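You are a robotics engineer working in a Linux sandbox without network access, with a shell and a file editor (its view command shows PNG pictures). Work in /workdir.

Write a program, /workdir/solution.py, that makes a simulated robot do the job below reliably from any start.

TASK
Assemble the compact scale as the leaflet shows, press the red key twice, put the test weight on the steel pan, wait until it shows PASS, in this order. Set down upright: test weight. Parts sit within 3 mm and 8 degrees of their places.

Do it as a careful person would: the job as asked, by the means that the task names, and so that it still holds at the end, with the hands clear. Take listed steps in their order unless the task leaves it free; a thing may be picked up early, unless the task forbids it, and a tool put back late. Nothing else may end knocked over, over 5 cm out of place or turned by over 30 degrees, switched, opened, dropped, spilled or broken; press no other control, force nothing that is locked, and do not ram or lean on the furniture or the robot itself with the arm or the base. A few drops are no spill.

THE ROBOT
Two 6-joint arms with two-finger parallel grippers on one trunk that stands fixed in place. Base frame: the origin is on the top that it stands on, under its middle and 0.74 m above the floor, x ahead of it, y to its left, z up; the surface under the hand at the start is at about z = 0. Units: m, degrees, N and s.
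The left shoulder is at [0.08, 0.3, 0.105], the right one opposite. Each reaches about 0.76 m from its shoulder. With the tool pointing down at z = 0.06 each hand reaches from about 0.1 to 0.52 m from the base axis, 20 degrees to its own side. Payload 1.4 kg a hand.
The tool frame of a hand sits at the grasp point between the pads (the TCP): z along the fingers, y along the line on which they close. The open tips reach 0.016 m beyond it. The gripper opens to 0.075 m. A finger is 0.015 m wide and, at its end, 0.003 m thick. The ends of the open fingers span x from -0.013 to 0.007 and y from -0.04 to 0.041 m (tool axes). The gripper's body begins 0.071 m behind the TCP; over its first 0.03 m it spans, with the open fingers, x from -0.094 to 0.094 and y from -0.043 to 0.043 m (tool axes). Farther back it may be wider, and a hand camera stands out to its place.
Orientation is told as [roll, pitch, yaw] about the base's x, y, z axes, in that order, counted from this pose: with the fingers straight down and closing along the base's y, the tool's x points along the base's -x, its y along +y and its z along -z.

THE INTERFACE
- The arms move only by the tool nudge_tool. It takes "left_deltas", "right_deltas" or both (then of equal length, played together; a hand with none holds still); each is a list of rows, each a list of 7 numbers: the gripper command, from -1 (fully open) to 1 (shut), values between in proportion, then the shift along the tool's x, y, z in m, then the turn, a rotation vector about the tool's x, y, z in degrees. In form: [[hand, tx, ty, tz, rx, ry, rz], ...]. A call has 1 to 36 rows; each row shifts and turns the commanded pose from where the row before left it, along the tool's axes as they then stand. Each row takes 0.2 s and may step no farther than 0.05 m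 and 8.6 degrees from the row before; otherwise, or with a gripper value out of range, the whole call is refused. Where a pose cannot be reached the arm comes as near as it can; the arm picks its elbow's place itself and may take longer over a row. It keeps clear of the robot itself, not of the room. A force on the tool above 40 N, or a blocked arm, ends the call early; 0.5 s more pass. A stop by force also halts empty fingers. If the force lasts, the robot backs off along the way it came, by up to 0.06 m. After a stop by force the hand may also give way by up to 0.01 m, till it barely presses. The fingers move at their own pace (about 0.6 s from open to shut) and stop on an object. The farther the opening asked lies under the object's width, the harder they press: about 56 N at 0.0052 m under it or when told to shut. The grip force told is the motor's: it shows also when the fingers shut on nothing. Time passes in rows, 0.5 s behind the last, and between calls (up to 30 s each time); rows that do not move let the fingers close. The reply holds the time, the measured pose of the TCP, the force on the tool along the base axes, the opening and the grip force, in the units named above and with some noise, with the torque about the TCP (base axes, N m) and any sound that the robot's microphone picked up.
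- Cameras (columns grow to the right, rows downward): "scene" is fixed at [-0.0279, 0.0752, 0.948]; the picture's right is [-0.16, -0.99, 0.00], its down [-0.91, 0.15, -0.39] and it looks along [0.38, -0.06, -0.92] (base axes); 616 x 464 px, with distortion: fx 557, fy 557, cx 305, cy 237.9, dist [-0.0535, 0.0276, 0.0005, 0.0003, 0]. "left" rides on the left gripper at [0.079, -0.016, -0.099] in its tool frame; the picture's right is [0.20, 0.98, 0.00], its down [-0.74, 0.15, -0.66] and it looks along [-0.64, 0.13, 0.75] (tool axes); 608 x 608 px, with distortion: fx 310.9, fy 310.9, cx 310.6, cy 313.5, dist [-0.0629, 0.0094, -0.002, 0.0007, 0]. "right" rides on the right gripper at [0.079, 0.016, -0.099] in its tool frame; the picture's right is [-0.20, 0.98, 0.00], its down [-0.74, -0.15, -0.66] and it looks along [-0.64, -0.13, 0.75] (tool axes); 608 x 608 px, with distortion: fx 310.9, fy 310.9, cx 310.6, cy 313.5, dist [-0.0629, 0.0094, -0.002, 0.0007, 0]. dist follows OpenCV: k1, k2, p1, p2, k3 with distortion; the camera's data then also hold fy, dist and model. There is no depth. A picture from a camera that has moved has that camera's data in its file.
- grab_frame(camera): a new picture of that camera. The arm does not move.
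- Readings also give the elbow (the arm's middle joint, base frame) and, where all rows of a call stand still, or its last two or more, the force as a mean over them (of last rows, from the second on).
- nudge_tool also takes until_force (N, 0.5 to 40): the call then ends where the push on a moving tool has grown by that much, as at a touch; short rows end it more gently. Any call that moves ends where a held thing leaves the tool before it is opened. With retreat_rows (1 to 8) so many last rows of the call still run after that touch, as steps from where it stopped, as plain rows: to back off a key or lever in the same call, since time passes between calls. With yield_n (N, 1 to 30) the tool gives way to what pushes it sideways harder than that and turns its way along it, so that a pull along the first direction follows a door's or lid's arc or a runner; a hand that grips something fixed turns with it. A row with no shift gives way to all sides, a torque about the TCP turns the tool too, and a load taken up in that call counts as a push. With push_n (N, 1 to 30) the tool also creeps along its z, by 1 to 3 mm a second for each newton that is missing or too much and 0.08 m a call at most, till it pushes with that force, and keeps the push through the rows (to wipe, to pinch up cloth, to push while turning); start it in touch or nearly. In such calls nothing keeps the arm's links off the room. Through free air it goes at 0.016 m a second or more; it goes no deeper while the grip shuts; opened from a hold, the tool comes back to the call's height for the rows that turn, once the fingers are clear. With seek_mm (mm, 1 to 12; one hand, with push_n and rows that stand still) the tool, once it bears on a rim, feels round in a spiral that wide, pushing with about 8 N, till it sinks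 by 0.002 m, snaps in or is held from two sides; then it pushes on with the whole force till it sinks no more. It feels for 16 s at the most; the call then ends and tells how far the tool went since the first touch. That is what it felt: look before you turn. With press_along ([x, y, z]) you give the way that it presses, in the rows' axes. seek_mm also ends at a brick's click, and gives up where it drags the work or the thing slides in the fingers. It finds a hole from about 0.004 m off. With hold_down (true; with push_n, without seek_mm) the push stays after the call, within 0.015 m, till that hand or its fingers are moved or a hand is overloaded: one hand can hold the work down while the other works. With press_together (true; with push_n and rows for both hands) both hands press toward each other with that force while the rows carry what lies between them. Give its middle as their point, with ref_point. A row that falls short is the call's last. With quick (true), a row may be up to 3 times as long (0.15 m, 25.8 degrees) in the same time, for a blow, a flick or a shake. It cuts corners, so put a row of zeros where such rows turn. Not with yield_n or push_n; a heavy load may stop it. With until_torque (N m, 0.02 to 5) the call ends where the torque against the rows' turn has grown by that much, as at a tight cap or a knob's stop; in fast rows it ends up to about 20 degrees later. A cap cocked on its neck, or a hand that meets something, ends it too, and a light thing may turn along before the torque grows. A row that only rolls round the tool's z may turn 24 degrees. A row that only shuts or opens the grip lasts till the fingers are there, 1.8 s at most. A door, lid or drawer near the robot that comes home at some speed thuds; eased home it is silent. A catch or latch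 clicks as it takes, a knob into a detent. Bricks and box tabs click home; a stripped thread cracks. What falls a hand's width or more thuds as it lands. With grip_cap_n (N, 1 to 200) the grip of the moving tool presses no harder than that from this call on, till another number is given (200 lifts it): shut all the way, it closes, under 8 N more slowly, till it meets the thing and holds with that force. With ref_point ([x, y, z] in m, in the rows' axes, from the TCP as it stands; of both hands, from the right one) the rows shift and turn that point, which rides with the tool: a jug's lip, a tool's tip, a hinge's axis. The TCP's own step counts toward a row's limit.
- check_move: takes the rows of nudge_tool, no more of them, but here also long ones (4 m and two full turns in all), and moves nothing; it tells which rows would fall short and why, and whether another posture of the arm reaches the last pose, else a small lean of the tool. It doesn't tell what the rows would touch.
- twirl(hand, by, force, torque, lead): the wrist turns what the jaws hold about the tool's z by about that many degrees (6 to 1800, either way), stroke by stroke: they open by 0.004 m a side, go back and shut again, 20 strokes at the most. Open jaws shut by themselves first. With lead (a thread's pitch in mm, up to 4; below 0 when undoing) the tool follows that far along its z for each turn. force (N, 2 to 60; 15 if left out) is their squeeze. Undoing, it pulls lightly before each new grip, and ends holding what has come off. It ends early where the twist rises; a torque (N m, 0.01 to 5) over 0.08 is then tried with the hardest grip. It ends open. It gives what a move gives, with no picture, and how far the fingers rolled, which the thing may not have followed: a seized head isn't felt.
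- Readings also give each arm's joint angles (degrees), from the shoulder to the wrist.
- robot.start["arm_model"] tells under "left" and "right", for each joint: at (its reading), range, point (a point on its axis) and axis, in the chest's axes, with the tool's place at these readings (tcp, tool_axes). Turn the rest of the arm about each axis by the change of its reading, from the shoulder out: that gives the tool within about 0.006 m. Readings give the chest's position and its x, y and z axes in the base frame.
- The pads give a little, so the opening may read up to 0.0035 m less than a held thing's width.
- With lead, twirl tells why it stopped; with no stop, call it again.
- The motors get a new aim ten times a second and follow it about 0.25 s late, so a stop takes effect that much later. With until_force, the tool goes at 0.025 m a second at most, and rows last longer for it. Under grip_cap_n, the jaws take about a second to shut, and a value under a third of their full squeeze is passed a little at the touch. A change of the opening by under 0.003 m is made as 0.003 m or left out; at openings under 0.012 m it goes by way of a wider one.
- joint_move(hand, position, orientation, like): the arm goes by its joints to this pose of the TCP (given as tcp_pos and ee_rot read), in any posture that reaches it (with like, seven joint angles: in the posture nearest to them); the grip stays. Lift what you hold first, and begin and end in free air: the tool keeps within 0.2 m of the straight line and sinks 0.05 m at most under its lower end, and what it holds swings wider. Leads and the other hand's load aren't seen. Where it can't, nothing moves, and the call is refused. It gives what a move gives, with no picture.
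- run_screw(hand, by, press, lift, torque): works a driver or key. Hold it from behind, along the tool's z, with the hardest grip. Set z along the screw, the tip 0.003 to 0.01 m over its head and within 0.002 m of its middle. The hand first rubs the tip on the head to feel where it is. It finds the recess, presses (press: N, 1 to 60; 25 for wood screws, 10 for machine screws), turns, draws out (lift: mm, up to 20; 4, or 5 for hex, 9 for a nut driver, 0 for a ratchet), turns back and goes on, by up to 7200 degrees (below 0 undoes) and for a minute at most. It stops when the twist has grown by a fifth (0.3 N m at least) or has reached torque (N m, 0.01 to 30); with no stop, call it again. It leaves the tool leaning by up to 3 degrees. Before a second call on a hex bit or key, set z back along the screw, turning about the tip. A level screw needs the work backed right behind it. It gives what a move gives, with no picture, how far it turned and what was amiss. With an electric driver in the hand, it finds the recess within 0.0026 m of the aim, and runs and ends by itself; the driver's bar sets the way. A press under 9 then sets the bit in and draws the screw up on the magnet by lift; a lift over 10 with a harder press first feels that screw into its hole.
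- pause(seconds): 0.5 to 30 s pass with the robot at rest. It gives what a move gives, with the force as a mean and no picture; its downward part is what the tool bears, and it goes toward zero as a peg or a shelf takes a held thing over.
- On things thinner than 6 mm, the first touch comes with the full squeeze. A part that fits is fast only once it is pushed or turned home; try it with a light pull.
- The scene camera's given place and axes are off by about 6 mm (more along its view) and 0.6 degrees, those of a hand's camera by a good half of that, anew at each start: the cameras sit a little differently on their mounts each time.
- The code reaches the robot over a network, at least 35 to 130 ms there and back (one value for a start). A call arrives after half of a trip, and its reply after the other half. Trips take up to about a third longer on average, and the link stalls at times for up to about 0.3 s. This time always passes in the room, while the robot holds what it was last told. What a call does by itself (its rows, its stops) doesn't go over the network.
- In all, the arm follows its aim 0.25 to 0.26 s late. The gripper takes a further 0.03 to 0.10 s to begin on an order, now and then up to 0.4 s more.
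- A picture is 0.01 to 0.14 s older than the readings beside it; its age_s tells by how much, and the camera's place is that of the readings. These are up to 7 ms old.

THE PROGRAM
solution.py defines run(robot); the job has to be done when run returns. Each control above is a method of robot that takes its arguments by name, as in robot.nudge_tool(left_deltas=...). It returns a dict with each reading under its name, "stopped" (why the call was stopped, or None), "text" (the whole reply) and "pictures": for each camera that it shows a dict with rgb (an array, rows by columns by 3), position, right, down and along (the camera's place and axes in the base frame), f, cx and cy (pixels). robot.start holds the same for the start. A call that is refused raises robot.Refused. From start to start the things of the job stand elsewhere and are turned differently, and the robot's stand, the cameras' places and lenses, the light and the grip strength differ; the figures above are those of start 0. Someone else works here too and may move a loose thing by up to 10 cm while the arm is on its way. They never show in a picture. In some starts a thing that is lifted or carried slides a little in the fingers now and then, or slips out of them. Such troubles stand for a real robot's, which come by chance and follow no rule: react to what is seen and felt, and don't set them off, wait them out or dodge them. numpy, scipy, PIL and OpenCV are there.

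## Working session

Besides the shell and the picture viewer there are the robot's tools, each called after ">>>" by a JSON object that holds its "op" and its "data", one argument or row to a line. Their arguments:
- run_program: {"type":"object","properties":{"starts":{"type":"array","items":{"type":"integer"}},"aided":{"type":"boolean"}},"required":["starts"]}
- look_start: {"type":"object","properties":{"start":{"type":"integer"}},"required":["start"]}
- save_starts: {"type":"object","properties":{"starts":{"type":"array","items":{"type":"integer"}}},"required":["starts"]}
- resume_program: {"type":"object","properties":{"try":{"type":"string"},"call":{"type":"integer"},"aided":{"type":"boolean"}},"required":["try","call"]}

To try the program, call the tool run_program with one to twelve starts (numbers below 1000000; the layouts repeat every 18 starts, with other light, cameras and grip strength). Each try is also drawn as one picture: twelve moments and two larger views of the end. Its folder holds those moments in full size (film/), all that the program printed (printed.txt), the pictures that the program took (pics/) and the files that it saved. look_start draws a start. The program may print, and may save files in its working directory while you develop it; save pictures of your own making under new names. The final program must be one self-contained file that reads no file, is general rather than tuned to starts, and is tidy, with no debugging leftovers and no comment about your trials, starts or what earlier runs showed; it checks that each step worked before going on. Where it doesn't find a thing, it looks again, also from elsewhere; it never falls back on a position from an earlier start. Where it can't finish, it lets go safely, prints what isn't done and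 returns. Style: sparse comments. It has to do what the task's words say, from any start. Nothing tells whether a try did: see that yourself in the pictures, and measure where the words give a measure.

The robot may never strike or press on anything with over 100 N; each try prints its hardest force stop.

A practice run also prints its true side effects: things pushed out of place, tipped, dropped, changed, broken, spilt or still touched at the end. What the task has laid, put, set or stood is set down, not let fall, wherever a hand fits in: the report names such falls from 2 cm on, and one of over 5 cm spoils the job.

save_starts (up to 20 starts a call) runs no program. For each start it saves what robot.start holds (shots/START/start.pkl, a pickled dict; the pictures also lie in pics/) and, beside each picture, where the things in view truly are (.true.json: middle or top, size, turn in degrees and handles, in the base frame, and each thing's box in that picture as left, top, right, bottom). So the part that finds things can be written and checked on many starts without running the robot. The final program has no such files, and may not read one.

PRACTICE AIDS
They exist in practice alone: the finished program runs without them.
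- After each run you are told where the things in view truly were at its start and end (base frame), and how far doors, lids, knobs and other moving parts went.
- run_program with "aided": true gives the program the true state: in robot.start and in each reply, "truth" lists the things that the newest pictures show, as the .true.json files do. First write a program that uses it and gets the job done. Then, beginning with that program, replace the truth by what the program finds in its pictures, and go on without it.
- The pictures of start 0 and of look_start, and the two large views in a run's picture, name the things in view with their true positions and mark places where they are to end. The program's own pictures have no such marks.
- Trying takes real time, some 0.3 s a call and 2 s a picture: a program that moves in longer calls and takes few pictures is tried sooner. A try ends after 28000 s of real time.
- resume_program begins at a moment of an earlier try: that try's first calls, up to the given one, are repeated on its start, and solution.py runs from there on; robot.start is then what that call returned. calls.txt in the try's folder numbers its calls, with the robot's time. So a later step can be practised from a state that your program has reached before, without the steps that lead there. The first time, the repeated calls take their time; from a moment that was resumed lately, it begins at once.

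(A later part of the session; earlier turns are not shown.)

```bash
cd /workdir; cat src/p6_terrain.py src/p7_find.py src/p8_plan.py
```

```text
# ---------------------------------------------------------------- free space

class Terrain:
    """Heights of all that stands on the table, in cells of one millimetre."""

    CORNER, CELLS = np.array([-0.5, -0.7]), (900, 1400)
    WIDENINGS = (1, 3, 9)

    def __init__(self, solids):
        self.heights = np.zeros(self.CELLS, np.float32)
        for corners in sorted(solids, key=lambda c: c[:, 2].max()):
            hull = cv2.convexHull(((corners[:, :2] - self.CORNER)[:, ::-1] * 8 / MM).round().astype(np.int32))
            cv2.fillConvexPoly(self.heights, hull, float(corners[:, 2].max()), cv2.LINE_8, 3)
        self.widened = [cv2.dilate(self.heights, disc(r)) for r in self.WIDENINGS]

    def cells(self, points):
        index = np.clip((points[..., :2] - self.CORNER) / MM + 0.5, 0, np.array(self.CELLS) - 1).astype(int)
        return index[..., 0], index[..., 1]

    def gaps(self, poses, points):
        """For each pose and each widening, how high the lowest of the points stays."""
        gaps = [np.zeros((0, len(self.widened)))]
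        for first in range(0, len(poses), 500):
            M = poses[first:first + 500]
            placed = points @ M[:, :3, :3].transpose(0, 2, 1) + M[:, None, :3, 3]
            cells = self.cells(placed)
            gaps.append(np.stack([(placed[..., 2] - heights[cells]).min(1) for heights in self.widened], 1))
        return np.vstack(gaps)

    def risk(self, poses, points):
        gaps = self.gaps(poses, points)
        return np.where((gaps[:, 0] < 0.3 * MM) | (gaps[:, 2] < -0.07), np.inf, (gaps[:, 1:] < 0.3 * MM) @ [2.0, 0.7])


def disc(radius):
    return cv2.getStructuringElement(cv2.MORPH_ELLIPSE, (2 * radius + 1, 2 * radius + 1))


def leanings(tilts, step):
    """Rotations by the given angles about level axes, all round."""
    axes = circle(1, 360 // step)
    return [np.eye(3)] + [rot([*axis * tilt * DEG, 0]) for tilt in tilts for axis in axes]


def strain(arm, tools):
    """How near its limits, or the other arm, the arm is at each tool pose; infinite out of reach."""
    q = arm.joints(tools)
    margin = arm.chain.margin(q) / DEG
    stretch = np.nan_to_num(q[..., 2] / DEG)
    outermost = np.array([[0, 0, 0, 1], [*arm.mount[:3, 3], 1], [*arm.chain.wrist, 1]])
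    across = (tools[..., 1, :] @ outermost.T * -np.sign(arm.foot[1, 3])).max(-1)
    cost = np.maximum(0, 1 - margin / 10) + (margin < 4) + np.maximum(0, 2.2 - stretch / 30) + np.maximum(0, across - 0.13) / 0.03
    return np.where((margin > 2) & (stretch > 22) & (across < 0.2), cost, np.inf)


def raised(arm, M, height):
    """Joint angles above the pose M, leaning outward and drawing in no more than needed."""
    out = unit((M[:3, 3] - arm.foot[:3, 3]) * [1, 1, 0])
    options = sorted(itertools.product(range(0, 45, 4), np.arange(0, 0.15, 0.02)), key=lambda o: o[0] + 250 * o[1])
    tools = np.array([pose(rot(np.cross(out, Z) * lean * DEG) @ M[:3, :3], M[:3, 3] + height * Z - pull * out)
                      for lean, pull in options])
    q = arm.joints(tools)
    good = np.flatnonzero(arm.chain.margin(q) > 1.5 * DEG)
    return q[good[0]] if len(good) else None


def route(arm, goal, terrain, points):
    """Joint angles that lead to the goal with the tool's points well above the terrain, or None."""
    start = arm.tool
    needed = min(arm.headroom + 5 * MM, *terrain.gaps(np.array([start, goal]), points)[:, 2] - 3 * MM)
    low = min(start[2, 3], goal[2, 3])
    for detour, rise in itertools.product((0, 0.03, 0.07), (0, 0.025, 0.05, 0.08, 0.12)):
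        stops = [shift(X * np.clip(-0.05 - M[0, 3], -detour, detour)) @ M for M in (start, goal)]
        way = [raised(arm, M, max(0, low + rise - M[2, 3])) for M in stops] + [arm.joints(goal)]
        if any(q is None for q in way):
            continue
        path = [np.linspace(a, b, int(np.abs(b - a).max() / DEG / 1.2) + 2) for a, b in zip([arm.q] + way, way)]
        up, along, down = (terrain.gaps(np.array([arm.fix @ arm.place(q) for q in leg]), points).min(0) for leg in path)
        if min(up[1], down[1]) >= needed and along[2] >= max(needed, arm.headroom) and arm.allows(way):
            return way
    return None


def vantages(arm, point, distance, terrain, earlier=(), slant=15):
    """Tool poses, best first, from which the camera sees the point from a new direction."""
    ray = arm.camera[:3, :3] @ unit(np.array([0, -0.42, 1]))
    R = np.array([lean @ rot(Z * yaw * DEG) @ DOWN for lean in leanings((15, 30), 45) for yaw in range(0, 360, 20)])
    sights = R @ ray
    tools = np.tile(np.eye(4), (len(R), 1, 1))
    tools[:, :3, :3], tools[:, :3, 3] = R, point - distance * sights - R @ arm.camera[:3, 3]
    cost = strain(arm, tools) + ((np.arccos(-sights[:, 2]) / DEG - slant) / 12) ** 2 + 5 * (1 + R[:, 2, 2])
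    cost += np.nan_to_num(np.abs(arm.joints(tools) - arm.q).max(1)) / 2
    for view in earlier:
        apart = np.arccos(np.clip(sights @ unit(point - view.pose[:3, 3]), -1, 1))
        turned = np.arccos(np.clip(R @ arm.camera[:3, 0] @ view.pose[:3, 0], -1, 1))
        cost += 6 * np.maximum(0, 1 - apart / (45 * DEG)) + 2 * np.maximum(0, 1 - turned / (60 * DEG))
    cost[terrain.gaps(tools, skin(arm.opening, arm.side))[:, 2] < 12 * MM] = np.inf
    return [tools[k] for k in np.argsort(cost)[:40:4] if np.isfinite(cost[k])]


# ---------------------------------------------------------------- finding parts

SURE = 0.8
CELL = 2 * MM
GRID = np.stack(np.meshgrid(np.arange(-0.32, 0.15, CELL), np.arange(-0.46, 0.46, CELL), indexing="ij"), -1)
OVERHEAD = View(dict(rgb=np.zeros((200, 200, 3)), f=2000.0, cx=100, cy=100, right=X, down=-Y, along=-Z, position=2 * Z))


def overviews(robot):
    """Yields views of the table with their doubt: from the scene camera, then from each hand held high."""
    yield View(robot.start["pictures"]["scene"]), spread(1, 10)
    yield View(robot.grab_frame(camera="scene")["pictures"]["scene"]), spread(2, 20)
    for side, inward in zip(SIDES, (-0.04, 0.04)):
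        out, back = ({side + "_deltas": [[-1, 0, way * inward, way * -0.025, 0, 0, 0]] * 5} for way in (1, -1))
        robot.nudge_tool(**out)
        view = View(robot.grab_frame(camera=side)["pictures"][side])
        robot.nudge_tool(**back)
        yield view, spread(4, 25)


def find_scale(robot):
    """The scale's pose in the base frame."""
    poses = [pose(rot(Z * yaw * DEG), [x, y, 0]) for x in (0.28, 0.38) for y in (-0.15, 0, 0.15) for yaw in (-4, 0, 4)]
    for view, doubt in overviews(robot):
        found = max((fit(SCALE, [view], M, doubt, (4, 3, 3, 2, 2)) for _, M in view.scan(SCALE, poses, 45, 1.5)[:3]), key=merit, default=NOTHING)
        note("scale", found.score, found.count, log(found.pose) / UNITS)  #dbg
        if merit(found) > 0.5:
            return found.pose
    raise Failed("the scale is not to be seen")


def floor(points):
    """Height of the board or the table."""
    return BOARD * (np.abs(points[..., :2]) < [0.135, 0.26]).all(-1)


GROUND = cv2.GaussianBlur(floor(GRID), (0, 0), 5)


def attitudes(kind, rest, step):
    """The part at rest on the plane z = 0 with its middle over the origin, turned all ways."""
    tipped = rot(Y * np.pi / 2) if rest == "lying" else np.eye(3)
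    M = pose(tipped, -tipped @ kind.middle)
    M = shift(-move(M, kind.corners)[:, 2].min() * Z) @ M
    return [turn(Z * yaw * DEG) @ M for yaw in range(0, 360 if rest == "lying" else 1 if kind.round else 180, step)]


def unsigned(normals):
    return normals ** 2 / (np.abs(normals) + 1e-9)


def edge_map(views, heights, colour):
    """Outward normals, as complex numbers, of the outlines that the views agree on.

    A view sees the foot of a wall that faces it, and the top of one that faces away.
    """
    total, weights = np.zeros(GRID.shape[:2], complex), np.ones(GRID.shape[:2])
    for view, (height, facing) in itertools.product(views, zip(heights, (1, -1))):
        points = np.dstack([GRID, GROUND + height])
        pixels, sight = view.project(points), view.pose[:3, 3] - points
        seen = cv2.erode((view.shows(pixels) & (norm(view.flatten(points)[0]) < 1.5)).astype(np.uint8), disc(2))
        weight = seen * sight[..., 2] ** 3 / norm(sight) ** 5
        image = view.sample(pixels, cv2.GaussianBlur(view.image, (0, 0), 1.0))
        fall = -(cv2.Sobel(image, -1, 0, 1) + 1j * cv2.Sobel(image, -1, 1, 0)) / 4
        if colour.any():
            fall = fall @ colour
            fall *= facing * (fall * np.conj(sight @ [1, 1j, 0])).real > 0
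        else:
            fall = unsigned(fall @ np.c_[LIGHT, GREEN]).sum(-1)
        total += weight * fall / (np.abs(fall) + 15)
        weights += weight / 2
    return total / weights


def template(kind, M):
    """What edge_map shows of a part at the pose M. A lying mirror shows streaks along its axis."""
    colour, kernel = kind.shape.solids[0][1], np.zeros((61, 61), complex)
    for slim in (1, 0.7, 0.4) if abs(M[2, 2]) < 0.5 and not colour.any() else (1,):
        edges = OVERHEAD.edges(Shape([(c * [slim, slim, 1], tint) for c, tint in kind.shape.solids]), M, 1.0)
        normals = edges.normals @ [1, -1j]
        normals = normals * np.sign(edges.colours @ colour) if colour.any() else unsigned(normals)
        cells = (move(M, edges.points)[:, :2] / CELL).round().astype(int) + 30
        np.add.at(kernel, tuple(cells.T), normals / len(cells))
    return kernel


def suspects(kind, views, rest, count):
    """Poses at which the part's outline from above best matches the views."""
    poses = attitudes(kind, rest, 10)
    heights = move(poses[0], kind.shape.solids[0][0])[:, 2]
    heights = [heights.mean()] * 2 if rest == "lying" else [heights.min(), heights.max()]
    field = edge_map(views, heights, kind.shape.solids[0][1])
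    responses = np.array([sum(cv2.filter2D(np.float32(part(field)), -1, np.float32(part(kernel)))
                              for part in (np.real, np.imag)) for kernel in (template(kind, M) for M in poses)])
    best = cv2.GaussianBlur(responses.max(0), (0, 0), 0.8)
    peaks = np.argwhere((best == cv2.dilate(best, disc(5))) & (best > 0.05))
    return [shift([*GRID[i, j], 0]) @ poses[responses[:, i, j].argmax()]
            for i, j in sorted(peaks, key=lambda peak: -best[tuple(peak)])[:count]]


def restings(kind, M):
    """Ways in which a part that is seen from above like M may rest on the board, the table or both."""
    middle, corners = move(M, kind.middle), move(M, kind.corners)
    heights = floor(corners)
    poses = [shift(Z * height) @ M for height in np.unique(heights)[::-1]]
    if len(poses) > 1:
        beyond = np.abs(middle[:2]) - [0.135, 0.26]
        out = np.eye(3)[beyond.argmax()] * np.sign(middle[beyond.argmax()])
        overhang = ((corners - middle) @ out).max() + beyond.max()
        lean = rot(np.cross(Z, out) * np.arcsin(min(BOARD / max(overhang, MM), 0.6)))
        edge = (middle - out * beyond.max()) * [1, 1, 0]
        poses.append(pose(lean, edge + BOARD * Z) @ shift(-edge) @ M)
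    return poses


def clearest(views, kind, M, count):
    """The views that show most of the part, largest and with least glare."""
    points = move(M, kind.corners[::len(kind.corners) // 24 + 1])
    shown = np.array([view.shows(view.project(points)).mean() * (norm(view.flatten(points)[0]).max() < 1.5)
                      for view in views])
    sights = np.array([view.pose[:3, 3] for view in views]) - points.mean(0)
    merits = shown ** 2 * sights[:, 2] / norm(sights) ** 2 * (shown.max() > 0.55)
    if kind.shape.glossy:
        top = move(M, 0.3 * kind.middle + 0.7 * kind.shape.marks[0][0])[None]
        merits *= [1 - 0.8 * (view.sample(view.project(top)).min(-1) > 190).mean() for view in views]
    return [views[k] for k in np.argsort(-merits)[:count] if merits[k] > 0.3 * merits.max()]


def upturned(views, M):
    """Whether the views show a level's brass foot where its lime top should be, or the reverse."""
    evidence = 0.0
    for view in views:
        facing = unit(view.pose[:3, 3] - M[:3, 3]) @ M[:3, 2]
        pixels = view.project(move(M, lathe((4.3, 15 * (facing > 0)))))
        if abs(facing) > 0.25 and view.shows(pixels).all():
            red, green, _ = np.median(view.sample(pixels[None])[0], 0)
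            evidence += facing * ((green - red) / (green + red + 1) + 0.03)
    return evidence < 0


def measure(kind, views, M, upward=2.5):
    """Fits a resting part to the views; one that sinks into the floor is lifted and held there."""
    def fitted(start):
        about = adjoint(inv(start) @ shift(move(start, kind.middle)))
        return fit(kind.shape, views, start, about @ spread([4, 4, 8], [5, 5, upward]) @ about.T, (8, 6, 5, 4, 3, 2, 2))

    found = fitted(M)
    if (kind is SEAL and found.pose[2, 2] < 0) or (kind is LEVEL and upturned(views, found.pose)):
        found = fitted(found.pose @ shift(2 * kind.middle) @ turn(X * np.pi))
    middle = move(found.pose, kind.middle)
    sunk = floor(middle) + kind.size.min() / 2 - middle[2]
    return measure(kind, views, shift(sunk * Z) @ found.pose, 0.05) if sunk > 5 * MM and upward > 1 else found


def polish(kind, views, M):
    """Fits a resting part to the views, and where that is poor tries the neighbourhood too."""
    best, before = measure(kind, views, M), 0.0
    while before + 0.03 < best.score < SURE:
        before, middle = best.score, move(best.pose, kind.middle)
        steps = [shift([*step, 0]) for step in circle(9 * MM, 8)]
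        if "lying" in kind.rests:
            steps.append(shift(middle) @ turn(Z * np.pi) @ shift(-middle))
        best = max([best] + [measure(kind, views, step @ best.pose) for step in steps], key=merit)
    return best


def merit(found):
    return found.score * min(1.0, found.count / 40)


def detect(kind, views, hints=()):
    """The best fit of the kind anywhere in the views; hints are poses to be tried first."""
    def tried(method, poses):
        fits = [method(kind, clearest(views, kind, M, 4), M) for M in poses]
        return sorted((found for found in fits if clearest(views, kind, found.pose, 1)), key=merit, reverse=True)

    results = tried(measure, hints)
    if results and merit(results[0]) > kind.least + 0.15:
        return results[0]
    for rest in kind.rests:
        for seen in suspects(kind, views, rest, 8):
            middle = move(seen, kind.middle)
            for quarter in range(4 if rest == "lying" and kind is not BATTERY else 1):
                results += tried(measure, restings(kind, shift(middle) @ turn(Z * quarter * np.pi / 2) @ shift(-middle) @ seen))
            results.sort(key=merit, reverse=True)
            if results and merit(results[0]) > SURE:
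                return results[0]
    return max(tried(polish, [found.pose for found in results[:3]]), key=merit, default=NOTHING)


def perches(kind, terrain, centre):
    """Yields attitudes, each with the places near the centre at which the part sinks lowest in it."""
    span = np.arange(-92, 93, 4) * MM
    places = centre[:2] + np.stack(np.meshgrid(span, span), -1).reshape(-1, 2)
    cells, ground = np.ravel_multi_index(terrain.cells(places), terrain.CELLS), terrain.heights.ravel()
    for flat in (M for rest in kind.rests for M in attitudes(kind, rest, 12)):
        poses = [pose(lean @ flat[:3, :3]) @ shift(-kind.middle) for lean in leanings((7, 14, 22, 31, 41, 52, 65, 80), 45)]
        heights = []
        for crust in (np.float32(move(M, kind.crust)) for M in poses):
            offsets = (crust[:, :2] / MM).round().astype(int) @ [terrain.CELLS[1], 1]
            heights.append((ground.take(cells + offsets[:, None], mode="clip") - crust[:, 2:]).max(0))
        lowest = np.min(heights, 0)
        for M, height in zip(poses, heights):
            if (height < lowest + 1.5 * MM).any():
                yield M, np.c_[places, height][height < lowest + 1.5 * MM]


def borne(kind, M, terrain):
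    """Whether a part at the pose M touches the terrain without being sunk in it."""
    crust = move(M, kind.crust)
    gaps = [crust[:, 2] - heights[terrain.cells(crust)] for heights in (terrain.heights, terrain.widened[1])]
    return (gaps[0] < -6 * MM).mean() < 0.1 and gaps[1].min() < 5 * MM


def sinkage(kind, M, terrain):
    """How deep the foot of a part at the pose M lies in the terrain."""
    crust = move(M, kind.crust)
    foot = crust[crust[:, 2] < crust[:, 2].min() + MM]
    return np.median(terrain.heights[terrain.cells(foot)] - foot[:, 2])


def detect_fallen(kind, views, terrain, centre):
    """The best fit of the kind near the centre, lying on or against anything."""
    falls, guesses = [view.falls(2.5) for view in views], []
    for M, places in perches(kind, terrain, centre):
        scores = np.zeros(len(places))
        for view, fall in zip(views, falls):
            edges = thinned(view.edges(kind.shape, shift(places[norm(places - centre).argmin()]) @ M), 60)
            if len(edges.points):
                scores += view.agreement(fall, edges, view.project(move(M, edges.points)[:, None] + places))
        guesses.append((scores.max(), shift(places[scores.argmax()]) @ M))
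    guesses.sort(key=lambda guess: -guess[0])
    results = [measure(kind, views, M) for _, M in guesses[:25]]
    results += [polish(kind, views, r.pose) for r in sorted(results, key=merit)[-3:]]
    return max((found for found in results if borne(kind, found.pose, terrain)), key=merit, default=NOTHING)


GLYPHS = {"": "", "adef": "C", "abcefg": "A", "def": "L", "abefg": "P", "acdfg": "S", "abcdef": "O"}
CALIBRATING, ASKING, PASSED = "CAL", "SOOO", "PASS"
SEGMENTS = dict(a=(5.8, 0), b=(2.9, -2.35), c=(-2.9, -2.35), d=(-5.8, 0), e=(-2.9, 2.35), f=(2.9, 2.35), g=(0, 0))


def read_display(view):
    """The four seven-segment characters on the display; 5 reads as S and 0 as O."""
    darkness = []
    for cell, (x, y) in itertools.product(range(4), SEGMENTS.values()):
        along, across = (X * 1.5, Y) if y else (Y * 0.8, X)
        grid = np.linspace(-1, 1, 7)[:, None, None] * along + np.linspace(-1.8, 1.8, 13)[:, None] * across
        pixels = view.project((grid + [x - 75.6, y + 18.05 - 7.48 * cell, 30.6]) * MM)
        if not view.shows(pixels).all():
            return None
        profile = view.sample(pixels).mean((0, 2))
        darkness.append(1 - profile[4:9].min() / min(profile[:4].max(), profile[9:].max()))
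    lit = np.reshape(darkness, (4, 7)) > max(0.04, 0.3 * np.sort(darkness)[-6])
    return "".join(GLYPHS.get("".join(itertools.compress(SEGMENTS, cell)), "?") for cell in lit)


# ---------------------------------------------------------------- planning

Move = namedtuple("Move", "cost arm tool width spare place staged")
REACHING, LEAVING = 14 * MM, 6 * MM


def grasp_costs(arm, kind, M, terrain, grasps, widths, spare, steepest=66):
    """Costs and tool poses of the grasps on a part at pose M, with one row for each of the part's twins."""
    tools = M @ kind.twins[:, None] @ grasps
    tilt = np.arccos(np.clip(-tools[..., 2, 2], -1, 1)) / DEG
    cost = np.where(tilt < steepest, (tilt / 35) ** 2 + 8 * tools[..., 2, 1] ** 2, np.inf)
    cost += strain(arm, tools) + strain(arm, shift(35 * MM * Z) @ tools)
    for width in np.unique(widths):
        chosen = np.isfinite(cost) & (widths == width)
        cost[chosen] += terrain.risk(tools[chosen], skin(min(width + spare, arm.OPEN), arm.side))
    return cost, tools


def free_spots(kind, terrain, count=6):
    """Level places near the scale with room for the part and a hand."""
    grid = GRID[::3, ::3].reshape(-1, 2)
    grid = grid[(np.abs(grid[:, 1]) < 0.3) & (grid[:, 0] > -0.12)]
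    room = np.maximum(*[cv2.distanceTransform(np.uint8(np.abs(terrain.heights - level) < MM), cv2.DIST_L2, 5)
                        for level in (0, BOARD)])[terrain.cells(grid)] * MM
    room -= norm(kind.corners - kind.middle).max()
    merits, spots = np.where(room > 6 * MM, np.minimum(room, 0.025) - 0.06 * norm(grid), -np.inf), []
    while len(spots) < count and np.isfinite(merits.max()):
        spots.append(grid[merits.argmax()])
        merits[norm(grid - spots[-1]) < 0.08] = -np.inf
    return [np.r_[spot, floor(spot)] for spot in spots]


def stages(kind, M, terrain):
    """Pairs of a pose in which the part may be let go for a new grip, and the pose in which it comes to rest."""
    spots = free_spots(kind, terrain)
    for rest in kind.rests if M[2, 2] < 0.7 else kind.rests[:1]:
        flat, leans = attitudes(kind, rest, 30)[0], [0 * Y]
        if rest == "standing" and M[2, 2] < 0.9 and not kind.weight:
            leans += [Y] if kind.round else [X, Y]
        for lean, spot in itertools.product(leans, spots):
            for yaw in range(0, 360 if lean.any() or rest == "lying" else 1 if kind.round else 180, 30):
                resting = pose(rot(Z * yaw * DEG), spot) @ flat
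                leaning = resting @ turn(lean * 22 * DEG)
                yield shift(Z * (spot[2] - move(leaning, kind.corners)[:, 2].min())) @ leaning, resting


def plan(arms, kind, M, seat, terrain):
    """Yields moves, best first, that take a part to its seat or to a place from where it can be."""
    def costs(at, spare, steepest=66):
        found = [grasp_costs(arm, kind, at, terrain, kind.grasps, kind.widths, spare, steepest) for arm in arms]
        return np.array([cost for cost, _ in found]), found[0][1]

    def moves(onward, places, staged):
        onward = np.where(onward <= np.sort(onward, 1)[:, 1:2], onward, np.inf)
        total = picking[:, :, None] + kind.costs + onward[:, None]
        return [Move(total[a, t, end, g], arms[a], picks[t, g], kind.widths[g], spares[a, t, g], places[end, g], staged)
                for a, t, end, g in np.argwhere(np.isfinite(total))]

    (roomy, picks), (tight, _) = costs(M, REACHING), costs(M, LEAVING)
    picking, spares = np.minimum(roomy, tight + 4), np.where(roomy < tight + 4, REACHING, LEAVING)
    # Finishing is the cost, for each arm and grasp, of all that follows the pick.
    finishing, places = costs(seat, LEAVING, 42)
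    finishing[..., kind.costs >= ROUGH] = np.inf
    options, finishing = sorted(moves(finishing, places, False), key=lambda option: option.cost), finishing.min(1)
    while options and options[0].cost < 5:
        yield options.pop(0)
    for leaning, resting in stages(kind, M, terrain):
        rest = (costs(resting, REACHING)[0].min(1) + kind.costs + finishing).min() + 2
        if np.isfinite(rest):
            placing, places = costs(leaning, REACHING)
            placing += 1.5 * (not np.allclose(leaning, resting))
            options += moves(placing + rest, places, True)
            finishing = np.minimum(finishing, placing.min(1) + rest)
    yield from sorted(options, key=lambda option: option.cost)
```

```bash
cd /workdir; sed -n 1,330p src/p9_job.py
```

```text
# ---------------------------------------------------------------- the job

class Astray(Failed):
    """A part is not where it was thought to be."""


class Part:
    """A part and its pose. While it is held, grasp is the tool's pose in its frame, and taken is that at the pick."""

    def __init__(self, kind, M):
        self.kind, self.pose, self.snapped = kind, M, False
        self.arm, self.grasp, self.taken, self.origin, self.width = None, None, None, None, 0.0

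    @property
    def solids(self):
        return [move(self.pose, corners) for corners in self.kind.solids]

    @property
    def middle(self):
        return move(self.pose, self.kind.middle)

    def bulk(self):
        """Points all over the hand and the part in it."""
        return np.vstack([skin(self.width, self.arm.side), move(inv(self.grasp), self.kind.points)])

    def squashed(self):
        """The part's shape between the fingers."""
        if not self.kind.give:
            return self.kind.shape
        across, share = self.taken[:3, 1], max(0, 1 - (self.arm.width + MM) / self.width)
        return Shape([(corners - share * np.outer(corners @ across, across), colour) for corners, colour in self.kind.shape.solids])

    def in_hand(self, view, slides, lower=0.0):
        """Fits the part as it was taken, or so much lower; it may have slid along the given tool directions."""
        doubt, about = spread([0.7, 1.5, 0.7], [0.4, 0.5, 0.4]), adjoint(self.taken @ shift(PAD))
        slides = np.array(slides) * [1, 0, 1] * 1.2 * MM
        doubt[3:, 3:] += slides.T @ slides
        return fit(self.squashed(), [view], shift(-lower * Z) @ self.arm.tool @ inv(self.taken), about @ doubt @ about.T)


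def miss(kind, M, goal):
    """How far a part at M is from the goal: the shift of its middle and its turn, in world axes."""
    twin = min(kind.twins, key=lambda twin: norm(rotvec((M @ twin)[:3, :3] @ goal[:3, :3].T)))
    R = aligning(goal[:3, 2], M[:3, 2]) if kind.round else (M @ twin)[:3, :3] @ goal[:3, :3].T
    return move(M, kind.middle) - move(goal, kind.middle), rotvec(R)


def sits(M, seat):
    off, turned = miss(seat.kind, M, seat.pose)
    return norm(off) < seat.tolerance and norm(turned) < 5 * DEG


def centred(grasp, planned):
    """The grasp that results when the fingers close on a part and square it up."""
    return planned @ exp(log(inv(planned) @ grasp) * [0, 1, 0, 1, 0, 1])


def clearance(tool, points, terrain):
    """The lift from the given pose after which the points are clear of everything near them."""
    return shift(Z * (max(0, -terrain.gaps(tool[None], points)[0, 2]) + 4 * MM))


class Job:
    SPOTS = np.array([(-0.15, 0.06), (-0.12, 0.25), (0.04, 0.28), (0.04, 0.14), (-0.05, 0.17)])
    UNSEEN = solid(rectangle(-30, 0, 230, 420), 0, 72)
    NUDGES = np.array([(0, 0, 0), (0, 0, 0), (0, -1.2, 0), (0, 1.2, 0), (1.2, 0, 0), (-1.2, 0, 0)]) * MM
    ORDER = (BATTERY, GUARD, SEAL, SUPPORT, COVER, PAN, LEVEL, WEIGHT)

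    def __init__(self, robot):
        self.robot = robot
        base = inv(flattened(find_scale(robot)))
        self.arms = [Arm(robot, side, base) for side in SIDES]
        self.todo = [seat.kind for seat in ASSEMBLY + [WEIGHING]]
        self.loose, self.fitted, self.unseen, self.handled, self.barred = [], [], [self.UNSEEN], {}, set()

    @property
    def clutter(self):
        origin = np.mean([move(arm.base, arm.chain.points[0]) - arm.chain.points[0] for arm in self.arms], 0)
        return [BODY, *FITTINGS, *PEGS, *[corners + origin * [1, 1, 0] for corners in STAND]]

    def solids(self, but=None):
        return [corners for part in self.loose + self.fitted if part is not but for corners in part.solids]

    def terrain(self, but=None):
        return Terrain([PLANK, *LEAFLET, *self.clutter, *self.solids(but), *self.unseen])

    def isolate(self, views, part):
        """Sets of views to judge a part by: with all else covered and, on or next to the scale, as they are."""
        covered = [view.without(self.clutter + self.solids(part), 1) for view in views]
        near = (np.abs(move(part.pose, part.kind.crust)[:, :2]) < BODY[:, :2].max(0) + 4 * MM).all(1).any()
        return [covered, views] if near else [covered]

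    # ------------------------------------------------------------ getting about

    def travel(self, arm, goals, terrain, points=None):
        """Takes the hand to the first of the goals to which there is a free way."""
        self.make_room(arm)
        for goal in goals:
            way = route(arm, goal, terrain, skin(arm.opening, arm.side) if points is None else points)
            if way is not None:
                arm.parked = False
                return arm.run(way + way[-1:])
        return False

    def ready(self, arm, opening):
        """Sets the opening for the next move, after rising clear of what the fingers would sweep."""
        gap = self.terrain().gaps(arm.tool[None], skin(opening, arm.side))[0, 2]
        clear = raised(arm, arm.tool, min(8 * MM - gap, 0.06)) if opening > arm.opening and gap < 3 * MM else None
        if clear is not None:
            note("  rise first", gap / MM)  #dbg
            arm.run([clear], 0.6)
        arm.opening = opening

    def make_room(self, arm):
        for other in self.arms:
            if other is not arm:
                self.park(other)

    def park(self, arm):
        if not arm.parked:
            self.ready(arm, arm.OPEN)
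            arm.fix = np.eye(4)
            way = route(arm, arm.place(arm.rest), self.terrain(), skin(arm.opening, arm.side))
            arm.run(way or [q for q in (raised(arm, arm.tool, 0.06), arm.rest) if q is not None])
            arm.parked = True

    def look(self, arm):
        arm.fix = np.eye(4)
        view = arm.look()
        view.known = arm.register(view, self.solids()) or self.follow(view)
        keep(view, self)  #dbg
        return view

    def follow(self, view):
        """Takes the world frame along if the view shows the scale pushed aside; tells whether it does."""
        guesses = [pose(rot(Z * yaw * DEG), [*place, 0]) for place in circle(0.02, 4) for yaw in range(-9, 10, 3)]
        for _, M in view.scan(SCALE, guesses, 45, 3.0)[:3]:
            covering = [move(M, corners) if part in self.fitted else corners
                        for part in self.loose + self.fitted for corners in part.solids]
            found = fit(SITE, [view.without(covering)], M, spread([0.1, 0.1, 3], [5, 5, 0.5]))
            if found.score > 0.85 and found.count > 300:
                back = inv(flattened(found.pose))
                note("!! FOLLOW", log(back) / UNITS)  #dbg
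                for arm in self.arms:
                    arm.rebase(back)
                for part in self.loose:
                    part.pose = back @ part.pose if part.arm or not floor(part.middle) else part.pose
                view.pose = back @ view.pose
                return view.arm.register(view, self.solids())
        return False

    def observe(self, arm, point, distance, earlier=(), slant=25):
        """A view of the point from a new direction, in a list that is empty if there is none."""
        self.ready(arm, arm.OPEN)
        arm.fix, terrain = np.eye(4), self.terrain()
        if self.travel(arm, vantages(arm, np.asarray(point), distance, terrain, earlier, slant), terrain):
            return [self.look(arm)]
        return []

    def close_ups(self, arm, part, slant):
        views = []
        for _ in range(2):
            views += self.observe(arm, part.middle, 0.165 + max(0, part.kind.middle[2] - 0.01) * 1.5, views, slant)
        return views

    # ------------------------------------------------------------ finding

    def calibrate(self, arm):
        views = []
        for x, distance in [(0, 0.26), (-0.02, 0.21), (0.02, 0.2), (-0.03, 0.19), (0, 0.19)] * 2:
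            views += self.observe(arm, [x, 0, DECK], distance, views, 20)
            note("cal", arm.side, views[-1].known, views[-1].score)  #dbg
            if len(arm.sightings) >= 5:
                return views
        raise Failed("the %s camera does not find the scale" % arm.side)

    def survey(self):
        """Finds all loose parts anew. One that has been handled may have fallen anywhere."""
        before, self.loose, views, missing = self.loose, [], [], list(self.todo)
        self.unseen = [self.UNSEEN] + [solid(circle(80) + part.middle[:2] / MM, 0, 60 + kind.size[2] / MM)
                                       for kind, part in self.handled.items()]
        for attempt in range(3):
            for arm, sign in zip(self.arms, (1, -1)):
                if not arm.sightings:
                    views += self.calibrate(arm)
                for x, y in self.SPOTS + attempt * np.array([-0.03, 0.03]):
                    views += self.observe(arm, [x, sign * y, BOARD], 0.25, views * attempt, 10 + 10 * attempt)
            for view in views:
                if not view.known:
                    view.pose = view.arm.predict(view.joints)[0]
            for kind in sorted(missing, key=lambda kind: (kind in self.handled, self.ORDER.index(kind))):
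                clear = [view.without(self.clutter + self.solids(), 1) for view in views]
                found = detect(kind, clear, [part.pose for part in before if part.kind is kind])
                note("flat", kind.name, found.score, versus(self, Part(kind, found.pose))) if kind in self.handled or merit(found) <= kind.least else 0  #dbg
                if kind in self.handled:
                    found = self.search(kind, found, [[self.handled[kind].middle, -0.06 * X, 0.06 * X][attempt]])
                elif attempt and merit(found) <= kind.least:
                    found = self.search(kind, found, [])
                note("found", kind.name, found.score, versus(self, Part(kind, found.pose)))  #dbg
                if merit(found) > kind.least:
                    self.loose.append(Part(kind, found.pose))
                    missing.remove(kind)
            if not missing:
                self.unseen = []
                return
        raise Failed("the %s cannot be found" % missing[0].name)

    def search(self, kind, found, points):
        """Tries to better a doubtful find by close looks at it and round the points, where a part may have fallen."""
        middle = move(found.pose, kind.middle)
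        if found.count and all(norm(middle - point) > 0.08 for point in points):
            points = points + [middle]
        for x, y, _ in points:
            if merit(found) > 0.9:
                break
            views, centre = [], np.array([x, y, DECK])
            for slant in (8, 32, 32, 32):
                views += self.observe(self.arms[int(y < 0)], centre, 0.21 + kind.size[2], views, slant)
            note("search", centre / MM, len(views))  #dbg
            if views:
                terrain = Terrain([PLANK, *self.clutter, *self.solids()])
                found = max(found, detect_fallen(kind, views, terrain, centre), key=merit)
        return found

    def inspect(self, arm, part):
        """Measures a part from near by, and checks that its neighbours have not been moved."""
        views = self.close_ups(arm, part, 28)
        for other in self.loose:
            if norm(other.middle - part.middle) < 0.16 and views:
                sets = [clearest(some, other.kind, other.pose, 2) for some in self.isolate(views, other)]
                fits = [(polish if other is part else measure)(other.kind, some, other.pose) for some in sets if some]
                if fits:
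                    found = max(fits, key=merit)
                    note("inspect", other.kind.name, found.score, found.count, miss(other.kind, found.pose, other.pose)[0] / MM, versus(self, Part(other.kind, found.pose)))  #dbg
                    if found.score < other.kind.least - 0.1:
                        raise Astray("the %s is not where it was" % other.kind.name)
                    if other is part:
                        part.pose = found.pose

    def feel(self, part):
        arm = part.arm
        part.pose = arm.tool @ inv(part.grasp)
        if arm.emptied or arm.width < part.width - part.kind.give - 7 * MM:
            part.arm = None
            self.withdraw(arm)
            raise Astray("the %s has slipped from the hand" % part.kind.name)

    def regard(self, part):
        """Looks how a held part sits in the hand, and where that is; tells whether it can be made out."""
        self.feel(part)
        arm = part.arm
        kind = part.kind  #dbg
        view, uprights = self.look(arm), [arm.tool[2, :3], (part.origin @ part.taken)[2, :3]]
        found = part.in_hand(view, uprights)
        if found.score < 0.5:
            height = np.ptp(move(part.pose, part.kind.corners)[:, 2])
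            slid = max((part.in_hand(view, uprights, lower) for lower in np.arange(5 * MM, 6 * MM + height / 3, 7 * MM)), key=merit)
            note("  SLID" if slid.score > found.score + 0.15 else "  wide", found.score, slid.score)  #dbg
            found = slid if slid.score > found.score + 0.15 else found
        note("held", view.known, view.score, found.score, found.count, log(shift(-PAD) @ inv(part.taken) @ inv(found.pose) @ arm.tool @ shift(PAD)) / UNITS, arm.width / MM, versus(self, Part(kind, found.pose)))  #dbg
        seen = found.score > 0.3
        part.grasp = inv(found.pose) @ arm.tool if seen else part.grasp
        part.pose = arm.tool @ inv(part.grasp)
        mark(view, part)  #dbg
        return seen

    def watch(self, arm, word, looks):
        """Waits for the display to show the word; gives all that was read."""
        views, read = [], []
        for attempt in range(looks):
            if attempt % 3 == 0:
                views += self.observe(arm, DISPLAY, 0.15, views, 15)
            else:
                self.robot.pause(seconds=0.5 + 0.2 * attempt)
                views.append(self.look(arm))
            read += [read_display(view) for view in views[-1:]]
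            note("display", word, read[-1:])  #dbg
            if word in read:
                break
        return read

    # ------------------------------------------------------------ handling

    def approach(self, step, barred):
        """Takes the open hand over a part; gives the lift that is left to go down, or bars a pose of the move."""
        arm, terrain = step.arm, self.terrain()
        self.make_room(arm)
        self.ready(arm, min(step.width + step.spare, arm.OPEN))
        rise = clearance(step.tool, skin(arm.opening, arm.side), terrain)
        if not arm.allows([arm.joints(step.place)]):
            barred.add((arm, step.place.tobytes()))
        elif arm.allows([arm.joints(step.tool)]) and self.travel(arm, [shift(12 * MM * Z) @ rise @ step.tool], terrain):
            return rise
        else:
            barred.add((arm, step.tool.tobytes()))
        return None

    def pick(self, part, step, rise):
        """Takes the part under the hand and lifts it."""
        arm, kind, planned = step.arm, part.kind, inv(part.pose) @ step.tool
        for _ in range(3):
            arm.descend(rise @ part.pose @ planned, 3 * MM, 4 * MM)
            view, about = self.look(arm), adjoint(inv(part.pose) @ shift(part.middle))
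            doubt = about @ spread([1, 1, 2], [2, 2, 0.5]) @ about.T
            found = max((fit(kind.shape, views, part.pose, doubt) for views in self.isolate([view], part)), key=merit)
            off = (arm.tool - rise @ found.pose @ planned)[:3, 3]
            note("hover", view.known, found.score, found.count, miss(kind, found.pose, part.pose)[0] / MM, off / MM)  #dbg
            if found.score < kind.least - 0.15:
                raise Astray("the %s is not under the hand" % kind.name)
            part.pose = found.pose
            if norm(off[:2]) < 3 * MM:
                break
        arm.descend(part.pose @ planned, 1.8 * MM, 1.3 * MM)
        part.arm, part.width, part.origin, self.handled[kind], arm.emptied = arm, step.width, part.pose, part, False
        note("down", log(inv(part.pose @ planned) @ arm.tool) / UNITS)  #dbg
        arm.clasp(kind.force)
        note("shut", arm.width / MM, step.width / MM, arm.reply[arm.side + "_grasp_force"])  #dbg
        if not -6 * MM - kind.give < arm.width - step.width < 3 * MM:
            self.release(part, step.spare)
            raise Astray("the fingers missed the %s" % kind.name)
        view = self.look(arm)
        part.taken = centred(inv(part.pose) @ arm.tool, planned)
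        found = part.in_hand(view, [np.cross(arm.tool[2, :3], Y)])
        part.grasp = part.taken = inv(found.pose) @ arm.tool if found.score > 0.3 else part.taken
        arm.load, arm.unsure = kind.weight, 10.0
        arm.glide(shift(Z * (0.025 + arm.load * 1.5 * MM)) @ arm.tool, pace=0.3)
        self.regard(part)

    def withdraw(self, arm):
```

```bash
cd /workdir; sed -n 331,640p src/p9_job.py; cat dev/dbg.py
```

```text
        arm.load, arm.unsure = 0.0, 10.0
        way = [raised(arm, arm.tool, height) for height in (0.008, 0.02, 0.04)]
        arm.run([q for q in way if q is not None] or [arm.aim], 0.4)

    def release(self, part, spare):
        arm, part.arm = part.arm, None
        arm.grip(part.width + spare, grip_cap_n=200)
        self.withdraw(arm)

    def carry(self, part, goal):
        """Brings the held part over the goal; gives the lift that is left to go down, or None."""
        arm, terrain = part.arm, self.terrain(part)
        rise = clearance(goal @ part.grasp, part.bulk(), terrain)
        high = shift(arm.headroom * Z) @ rise @ goal @ part.grasp
        if arm.chain.margin(arm.joints(np.array([high, goal @ part.grasp]))).min() > 0.7 * DEG:
            near = norm((arm.tool - high)[:2, 3]) < 8 * MM and norm(log(inv(high) @ arm.tool)[:3]) < 6 * DEG
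            if near or self.travel(arm, [high], terrain, part.bulk()):
                if arm.load and not near:
                    self.regard(part)
                return rise
        self.feel(part)
        return None

    def set_aside(self, part, first=()):
        """Sets the held part down on a free spot."""
        arm, kind, terrain = part.arm, part.kind, self.terrain(part)

        def others():
            spots = [goal for goal, _ in stages(kind, part.pose, terrain)]
            for goals, lift in itertools.product((spots, [part.origin]), (0, 4 * MM, 9 * MM)):
                options = [grasp_costs(arm, kind, shift(lift * Z) @ goal, terrain, part.grasp[None], np.array([part.width]), REACHING)
                           for goal in goals]
                for cost, tools in sorted(options, key=lambda option: option[0].min())[:8]:
                    if np.isfinite(cost).any():
                        yield tools[cost.argmin(), 0] @ inv(part.grasp)

        for goal in itertools.chain(first, others()):
            rise = self.carry(part, goal)
            if rise is not None:
                self.regard(part)
                arm.descend(rise @ goal @ part.grasp, 3 * MM, 4 * MM)
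                arm.glide(goal @ part.grasp, free=False)
                arm.push(1.5 + arm.load)
                upright = pose(aligning(goal[:3, 2], Z) @ goal[:3, :3], goal[:3, 3]) if goal[2, 2] > 0.7 else goal
                part.pose = shift(sinkage(kind, upright, terrain) * Z) @ upright
                note("aside", goal[:3, 3] / MM)  #dbg
                return self.release(part, REACHING)
        gap = terrain.gaps(arm.tool[None], part.bulk())[0, 0]
        arm.glide(shift(-gap * Z) @ arm.tool, free=False)
        part.pose = arm.tool @ inv(part.grasp)
        self.release(part, REACHING)
        raise Astray("the %s had to be set down where it was" % kind.name)

    def aim(self, part, goal):
        """Lines the held part up just above the goal; gives the lift that is left to go down, or None."""
        for attempt in range(4):
            rise = self.carry(part, goal)
            if rise is None:
                return None
            part.arm.descend(rise @ goal @ part.grasp, 1.5 * MM, 3 * MM)
            seen = self.regard(part)
            off, turned = miss(part.kind, part.pose, rise @ goal)
            note("off", off / MM, turned / DEG)  #dbg
            leeway = 1.5 if part.kind.weight else 1.0
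            if seen and max(norm(off[:2]) / (1.5 * MM), -off[2] / (3.5 * MM), norm(turned) / (2 * DEG * leeway)) < leeway:
                return rise
        return None

    def lower(self, part, goal, rise, seat):
        """Lowers the held part into its seat and pushes it home; tells whether it got there."""
        arm, start = part.arm, part.arm.tool

        def within(height):
            seen = self.regard(part) or not seat.snaps
            off, turned = miss(part.kind, part.pose, goal)
            note("within", height / MM, off / MM, turned / DEG, arm.reply[arm.side + "_ft_force"], arm.heard)  #dbg
            return seen and off[2] < height and norm(off[:2]) < 2.7 * MM and norm(turned) < 5 * DEG

        arm.heard, entry = "", min(rise[2, 3], (start - goal @ part.grasp)[2, 3]) - 3 * MM
        arm.glide(shift(entry * Z) @ goal @ part.grasp, goal @ part.grasp, free=False)
        if within(seat.tolerance + 4 * MM) or "snap" in arm.heard:
            for force in seat.pushes:
                if "snap" in arm.heard or not arm.push(force):
                    break
                note("push", force, *[a / u for a, u in zip(miss(part.kind, arm.tool @ inv(part.grasp), goal), (MM, DEG))], arm.reply[arm.side + "_ft_force"], arm.heard)  #dbg
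            if seat.pushes:
                arm.push(0.5)
            else:
                arm.glide(shift(-1.5 * MM * Z) @ goal @ part.grasp, free=False)
            if "snap" in arm.heard or within(1.2 * MM if seat.snaps else seat.tolerance + 1.5 * MM):
                return True
        arm.glide(shift(5 * MM * Z) @ start)
        return False

    def insert(self, part, goal, seat):
        """Puts the held part into its seat, if that can be done with the present grasp."""
        bias = np.zeros(3)
        for nudge in self.NUDGES:
            aimed = shift(bias if bias.any() else nudge) @ goal
            rise = self.aim(part, aimed)
            if rise is None:
                return False
            if self.lower(part, aimed, rise, seat):
                return True
            # A part that has landed on a rim is highest on that side.
            high = np.cross(Z, miss(part.kind, part.pose, aimed)[1])
            bias = (aimed - goal)[:3, 3] - 1.2 * MM * unit(high) if norm(high) > 3.5 * DEG else np.zeros(3)
        return False

    def poise(self, point):
        """Holds shut fingertips just above the point; gives the arm and the tool pose that it has aimed at."""
        terrain, options = self.terrain(), []
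        for arm in self.arms:
            costs, tools = grasp_costs(arm, TOUCH, shift(point), terrain, TOUCH.grasps, TOUCH.widths, 0)
            options += zip((costs + TOUCH.costs).ravel(), itertools.repeat(arm), tools.reshape(-1, 4, 4))
        for cost, arm, tool in sorted(options, key=lambda option: option[0])[:60]:
            self.make_room(arm)
            arm.opening = TOUCH.widths[0]
            if np.isfinite(cost) and self.travel(arm, [shift(20 * MM * Z) @ tool], terrain):
                self.look(arm)
                arm.heard = ""
                arm.descend(tool, 1.5 * MM, 2 * MM)
                return arm, tool
        raise Failed("the fingertips cannot get to where they have to press")

    def tamp(self, part, seat):
        """Presses on a part that stands in its seat until it snaps in; tells whether it sits there then."""
        for _ in range(2):
            arm, tool = self.poise(np.r_[part.middle[:2], move(part.pose, part.kind.corners)[:, 2].max()])
            arm.push(2, 4.5 * MM + (arm.tool - tool)[2, 3])
            for force in FIRM:
                if "snap" in arm.heard or not arm.push(force):
                    break
                note("tamp", force, (arm.tool - tool)[:3, 3] / MM, arm.reply[arm.side + "_ft_force"], arm.heard)  #dbg
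            arm.push(0.5)
            self.withdraw(arm)
            if "snap" in arm.heard:
                return True
            if not self.seated(arm, part, seat):
                return False
        return True

    def seated(self, arm, part, seat):
        """Checks by sight that a part that was let go sits in its seat."""
        kind, part.pose = part.kind, seat.pose
        views = self.close_ups(arm, part, 30)
        there = fit(kind.shape, views, seat.pose, spread(5, 1.2), (4, 4, 3, 2, 2))
        found = there if there.score > SURE else polish(kind, views, seat.pose)
        note("SEATED", kind.name, there.score, *[a / u for a, u in zip(miss(kind, there.pose, seat.pose), (MM, DEG))], found.score, miss(kind, found.pose, seat.pose)[0] / MM, versus(self, Part(kind, there.pose)))  #dbg
        found = there if there.score > max(0.4, found.score - 0.15) else found
        if found.score < 0.4:
            raise Astray("the %s is not in its place" % kind.name)
        part.pose = found.pose
        return sits(part.pose, seat)

    def fetch(self, seat):
        """Picks up a part for the seat; gives it, the move that was chosen and the part's goal."""
        def moves(part):
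            terrain = self.terrain(part)
            sunk = sinkage(part.kind, part.pose, terrain)
            part.pose = shift(sunk * Z) @ part.pose if 0 < sunk < 2.5 * MM else part.pose
            return plan(self.arms, part.kind, part.pose, seat.pose, terrain)

        options = [(step, part) for part in self.loose if part.kind is seat.kind for step in itertools.islice(moves(part), 1)]
        for first, part in sorted(options, key=lambda option: option[0].cost):
            self.inspect(first.arm, part)
            barred = set(self.barred)
            for step in moves(part):
                if len(barred) < 150 and barred.isdisjoint((step.arm, M.tobytes()) for M in (step.tool, step.place)):
                    note("PLAN", part.kind.name, step.arm.side, step.cost, step.staged, step.width / MM, step.spare / MM, step.place[:3, 3] / MM, step.tool[:3, 2])  #dbg
                    goal, rise = step.place @ inv(step.tool) @ part.pose, self.approach(step, barred)
                    if rise is not None:
                        self.pick(part, step, rise)
                        return part, step, goal
        raise Astray("there is no way to take the %s" % seat.kind.name)

    def bring(self, seat):
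        """Makes one move towards filling the seat; gives the part if it then sits there."""
        part, step, goal = self.fetch(seat)
        if step.staged or not self.insert(part, goal, seat):
            self.barred.add((step.arm, step.place.tobytes()))
            self.set_aside(part, [goal] * step.staged)
            return None
        # A finger that rubs on a snapped part would lift the scale.
        arm, terrain = step.arm, self.terrain(part)
        narrow, wide = (terrain.gaps(arm.tool[None], skin(part.width + spare, arm.side))[0, 1] for spare in (LEAVING, REACHING))
        self.release(part, REACHING if wide > min(narrow, MM) - 0.3 * MM else LEAVING)
        note("release", narrow / MM, wide / MM, arm.width / MM)  #dbg
        part.snapped = "snap" in arm.heard
        return part if part.snapped or self.seated(arm, part, seat) else None

    def settled(self, seat):
        """A loose part that has been found sitting in the seat."""
        return next((part for part in self.loose if part.kind is seat.kind and sits(part.pose, seat)), None)

    def undo(self, kind):
        """Counts a fitted part as loose again."""
        part = self.handled[kind] = next(part for part in self.fitted if part.kind is kind)
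        self.fitted.remove(part)
        self.loose.append(part)
        self.todo.append(kind)
        return part

    def mend(self, seat):
        """Puts back a part that a falling one may have knocked out of its seat."""
        part = self.undo(seat.kind)
        try:
            self.seated(min(self.arms, key=lambda arm: arm.parked), part, seat)
        except Astray:
            self.survey()
        self.install(seat)

    # ------------------------------------------------------------ the steps

    def install(self, seat):
        for _ in range(10):
            try:
                part = self.settled(seat) or self.bring(seat)
                if part and seat.snaps and not part.snapped and not self.tamp(part, seat):
                    continue
            except Astray as trouble:
                print("Looking again: %s." % trouble)
                note("ASTRAY", trouble)  #dbg
                self.survey()
                if seat is WEIGHING and WEIGHT in self.handled and not self.settled(seat):
                    self.mend(ASSEMBLY[-1])
                continue
            if part:
                note("DONE", part.kind.name)  #dbg
                part.pose = seat.pose
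                self.loose.remove(part)
                self.fitted.append(part)
                self.todo.remove(part.kind)
                self.handled.pop(part.kind, None)
                return
        raise Failed("the %s does not go into its place" % seat.kind.name)

    def press(self, word):
        """Presses the red key once, after which the display should show the word; gives all that was read."""
        for force in (4, 7, 11):
            arm, tool = self.poise(KEY)
            arm.push(force, 6 * MM + (arm.tool - tool)[2, 3], pace=0.05)
            note("pressing", force, (arm.tool - tool)[:3, 3] / MM, arm.reply[arm.side + "_ft_force"], arm.heard)  #dbg
            arm.glide(shift(20 * MM * Z) @ tool, pace=0.5)
            read = self.watch(arm, word, 4)
            if word in read or "click" in arm.heard:
                return read
        raise Failed("the red key does not respond")

    def call_for_weight(self, read=()):
        """Presses the red key until the display asks for the test weight, which takes two presses from a plain reading."""
        if CALIBRATING not in read and ASKING not in read:
            read = self.press(CALIBRATING)
        if ASKING not in read:
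            self.press(ASKING)

    def wait_for_pass(self, repeats=2):
        read = []
        for arm in sorted(self.arms, key=lambda arm: arm.parked):
            read += self.watch(arm, PASSED, 8)
            if PASSED in read:
                return
        if not repeats or read.count(ASKING) + read.count(CALIBRATING) < 4:
            raise Failed("the display does not show PASS")
        print("The scale has not taken the test weight; calibrating again.")
        self.undo(WEIGHT)
        self.set_aside(self.fetch(WEIGHING)[0])
        self.call_for_weight(self.watch(self.arms[0], ASKING, 4))
        self.install(WEIGHING)
        self.wait_for_pass(repeats - 1)

    def clear_away(self):
        """Sets down whatever is still held, and takes both hands back."""
        for part in self.loose:
            if part.arm:
                with contextlib.suppress(Astray):
                    self.set_aside(part)
        for arm in self.arms:
            self.park(arm)


def run(robot):
    steps = [("find the parts", Job.survey)]
    steps += [("fit the " + seat.kind.name, partial(Job.install, seat=seat)) for seat in ASSEMBLY]
    steps += [("press the red key twice", Job.call_for_weight),
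              ("put the test weight on the pan", partial(Job.install, seat=WEIGHING)),
              ("wait for PASS", Job.wait_for_pass)]
    job = None
    try:
        job = Job(robot)
        _STATE["job"] = job  #dbg
        while steps:
            steps[0][1](job)
            del steps[0]
        print("The scale is assembled and shows PASS.")
    except Exception as trouble:
        note("!! STOP", __import__("traceback").format_exc())  #dbg
        print("Stopped: %s. Not done: %s." % (trouble, "; ".join(name for name, _ in steps)))
    try:
        if job:
            job.clear_away()
    except Exception as trouble:
        print("The hands are not clear: %s." % trouble)
# ---- dev hooks (prepended in debug builds)
import pickle as _pk, time as _time
UNITS = np.array([DEG] * 3 + [MM] * 3)
_LOG = open('log.txt', 'w'); _V = []; _T0 = _time.time(); _TRUTH = {}; _STATE = dict(calls=0, t=0.0, S=None)
def _f(a):
    if isinstance(a, (np.ndarray, list, tuple)):
        try: return '[' + ' '.join('%.1f' % x if abs(x) > 1 or True else '%.2f' % x for x in np.ravel(a)) + ']'
        except Exception: return str(a)
    if isinstance(a, (float, np.floating)): return '%.2f' % a
    return str(a)
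def note(*a):
    _LOG.write('c%d v%d %s\n' % (_STATE['calls'], len(_V) - 1, ' '.join(map(_f, a)))); _LOG.flush()
def _eat(r):
    if not isinstance(r, dict): return
    _STATE['t'] = r.get('t', _STATE['t'])
    tr = [t for t in r.get('truth') or [] if 'centre' in t]
    if tr: _STATE['truth'] = tr
    for t in tr:
        _TRUTH.setdefault(t['name'], {}); 
        if t['name'] == 'compact scale' and _STATE['S'] is None: _STATE['S'] = np.array(t['centre']) * [1, 1, 0]
    for n in {t['name'] for t in tr}: _TRUTH[n] = [t for t in tr if t['name'] == n] + [t for t in _TRUTH[n] if n == 'penlight battery'][:4]
class Spy:
    def __init__(self, robot):
        self.r = robot; self.start = robot.start; self.Refused = robot.Refused; _eat(robot.start)
    def __getattr__(self, name):
        def call(**k):
            r = getattr(self.r, name)(**k); _STATE['calls'] += 1; _eat(r)
            if r.get('stopped') or any('out of reach' in q for q in r): note('!!', name, r.get('stopped'), [(q, r[q]) for q in r if 'out of reach' in q])
            if name in ('nudge_tool', 'pause'):
                odd = [l for l in r['text'].splitlines() if not l.startswith(('t:', 'head pan', 'left_', 'right_', 'chest ', 'left joints allow', 'right joints allow', 'truth'))]
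                odd = [l for l in odd if not l.startswith('stops so far')]
                if odd and not odd[0].startswith('heard: snap') and not odd[0].startswith('heard: click'): note('SAYS', [l[:150] for l in odd[:3]], [q for q in r if not q.startswith(('left', 'right', 'chest')) and q not in ('stopped', 'text', 't', 'pictures', 'truth')])
            return r
        return call
def versus(job, part):
    ts = [t for n, l in _TRUTH.items() if n.endswith(part.kind.name) for t in l]
    if not ts or _STATE['S'] is None: return ''
    t = min(ts, key=lambda t: norm(t['centre'] - _STATE['S'] - part.middle))
    return 'err' + _f((part.middle - t['centre'] + _STATE['S']) / MM) + ' tilt %s' % t['tilt']
def keep(view, job):
    d = {a: b for a, b in view.__dict__.items() if a not in ('arm', 'image', 'covered')}
    d.update(side=view.arm.side, camera=view.arm.camera, png=cv2.imencode('.png', view.image.astype(np.uint8))[1], cov=cv2.imencode('.png', view.covered)[1],
             truth=_STATE.get('truth'), call=_STATE['calls'], parts=[(p.kind.name, p.pose) for p in job.loose + job.fitted], width=view.arm.width, errors=view.arm.errors)
    _V.append(d)
def mark(view, part):
    _V[-1]['mark'] = (part.kind.name, part.pose); _V[-1]['taken'] = part.taken
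def dump(job):
    _pk.dump(dict(V=_V, S=_STATE['S'], base=job.arms[0].foot @ shift(-job.arms[0].chain.points[0])), open('log.pkl', 'wb'))
    print('calls', _STATE['calls'], 'views', len(_V), 't', _STATE['t'], 'real', round(_time.time() - _T0))
_run = run
def run(robot):
    try: _run(Spy(robot))
    finally: dump(_STATE['job'])
```

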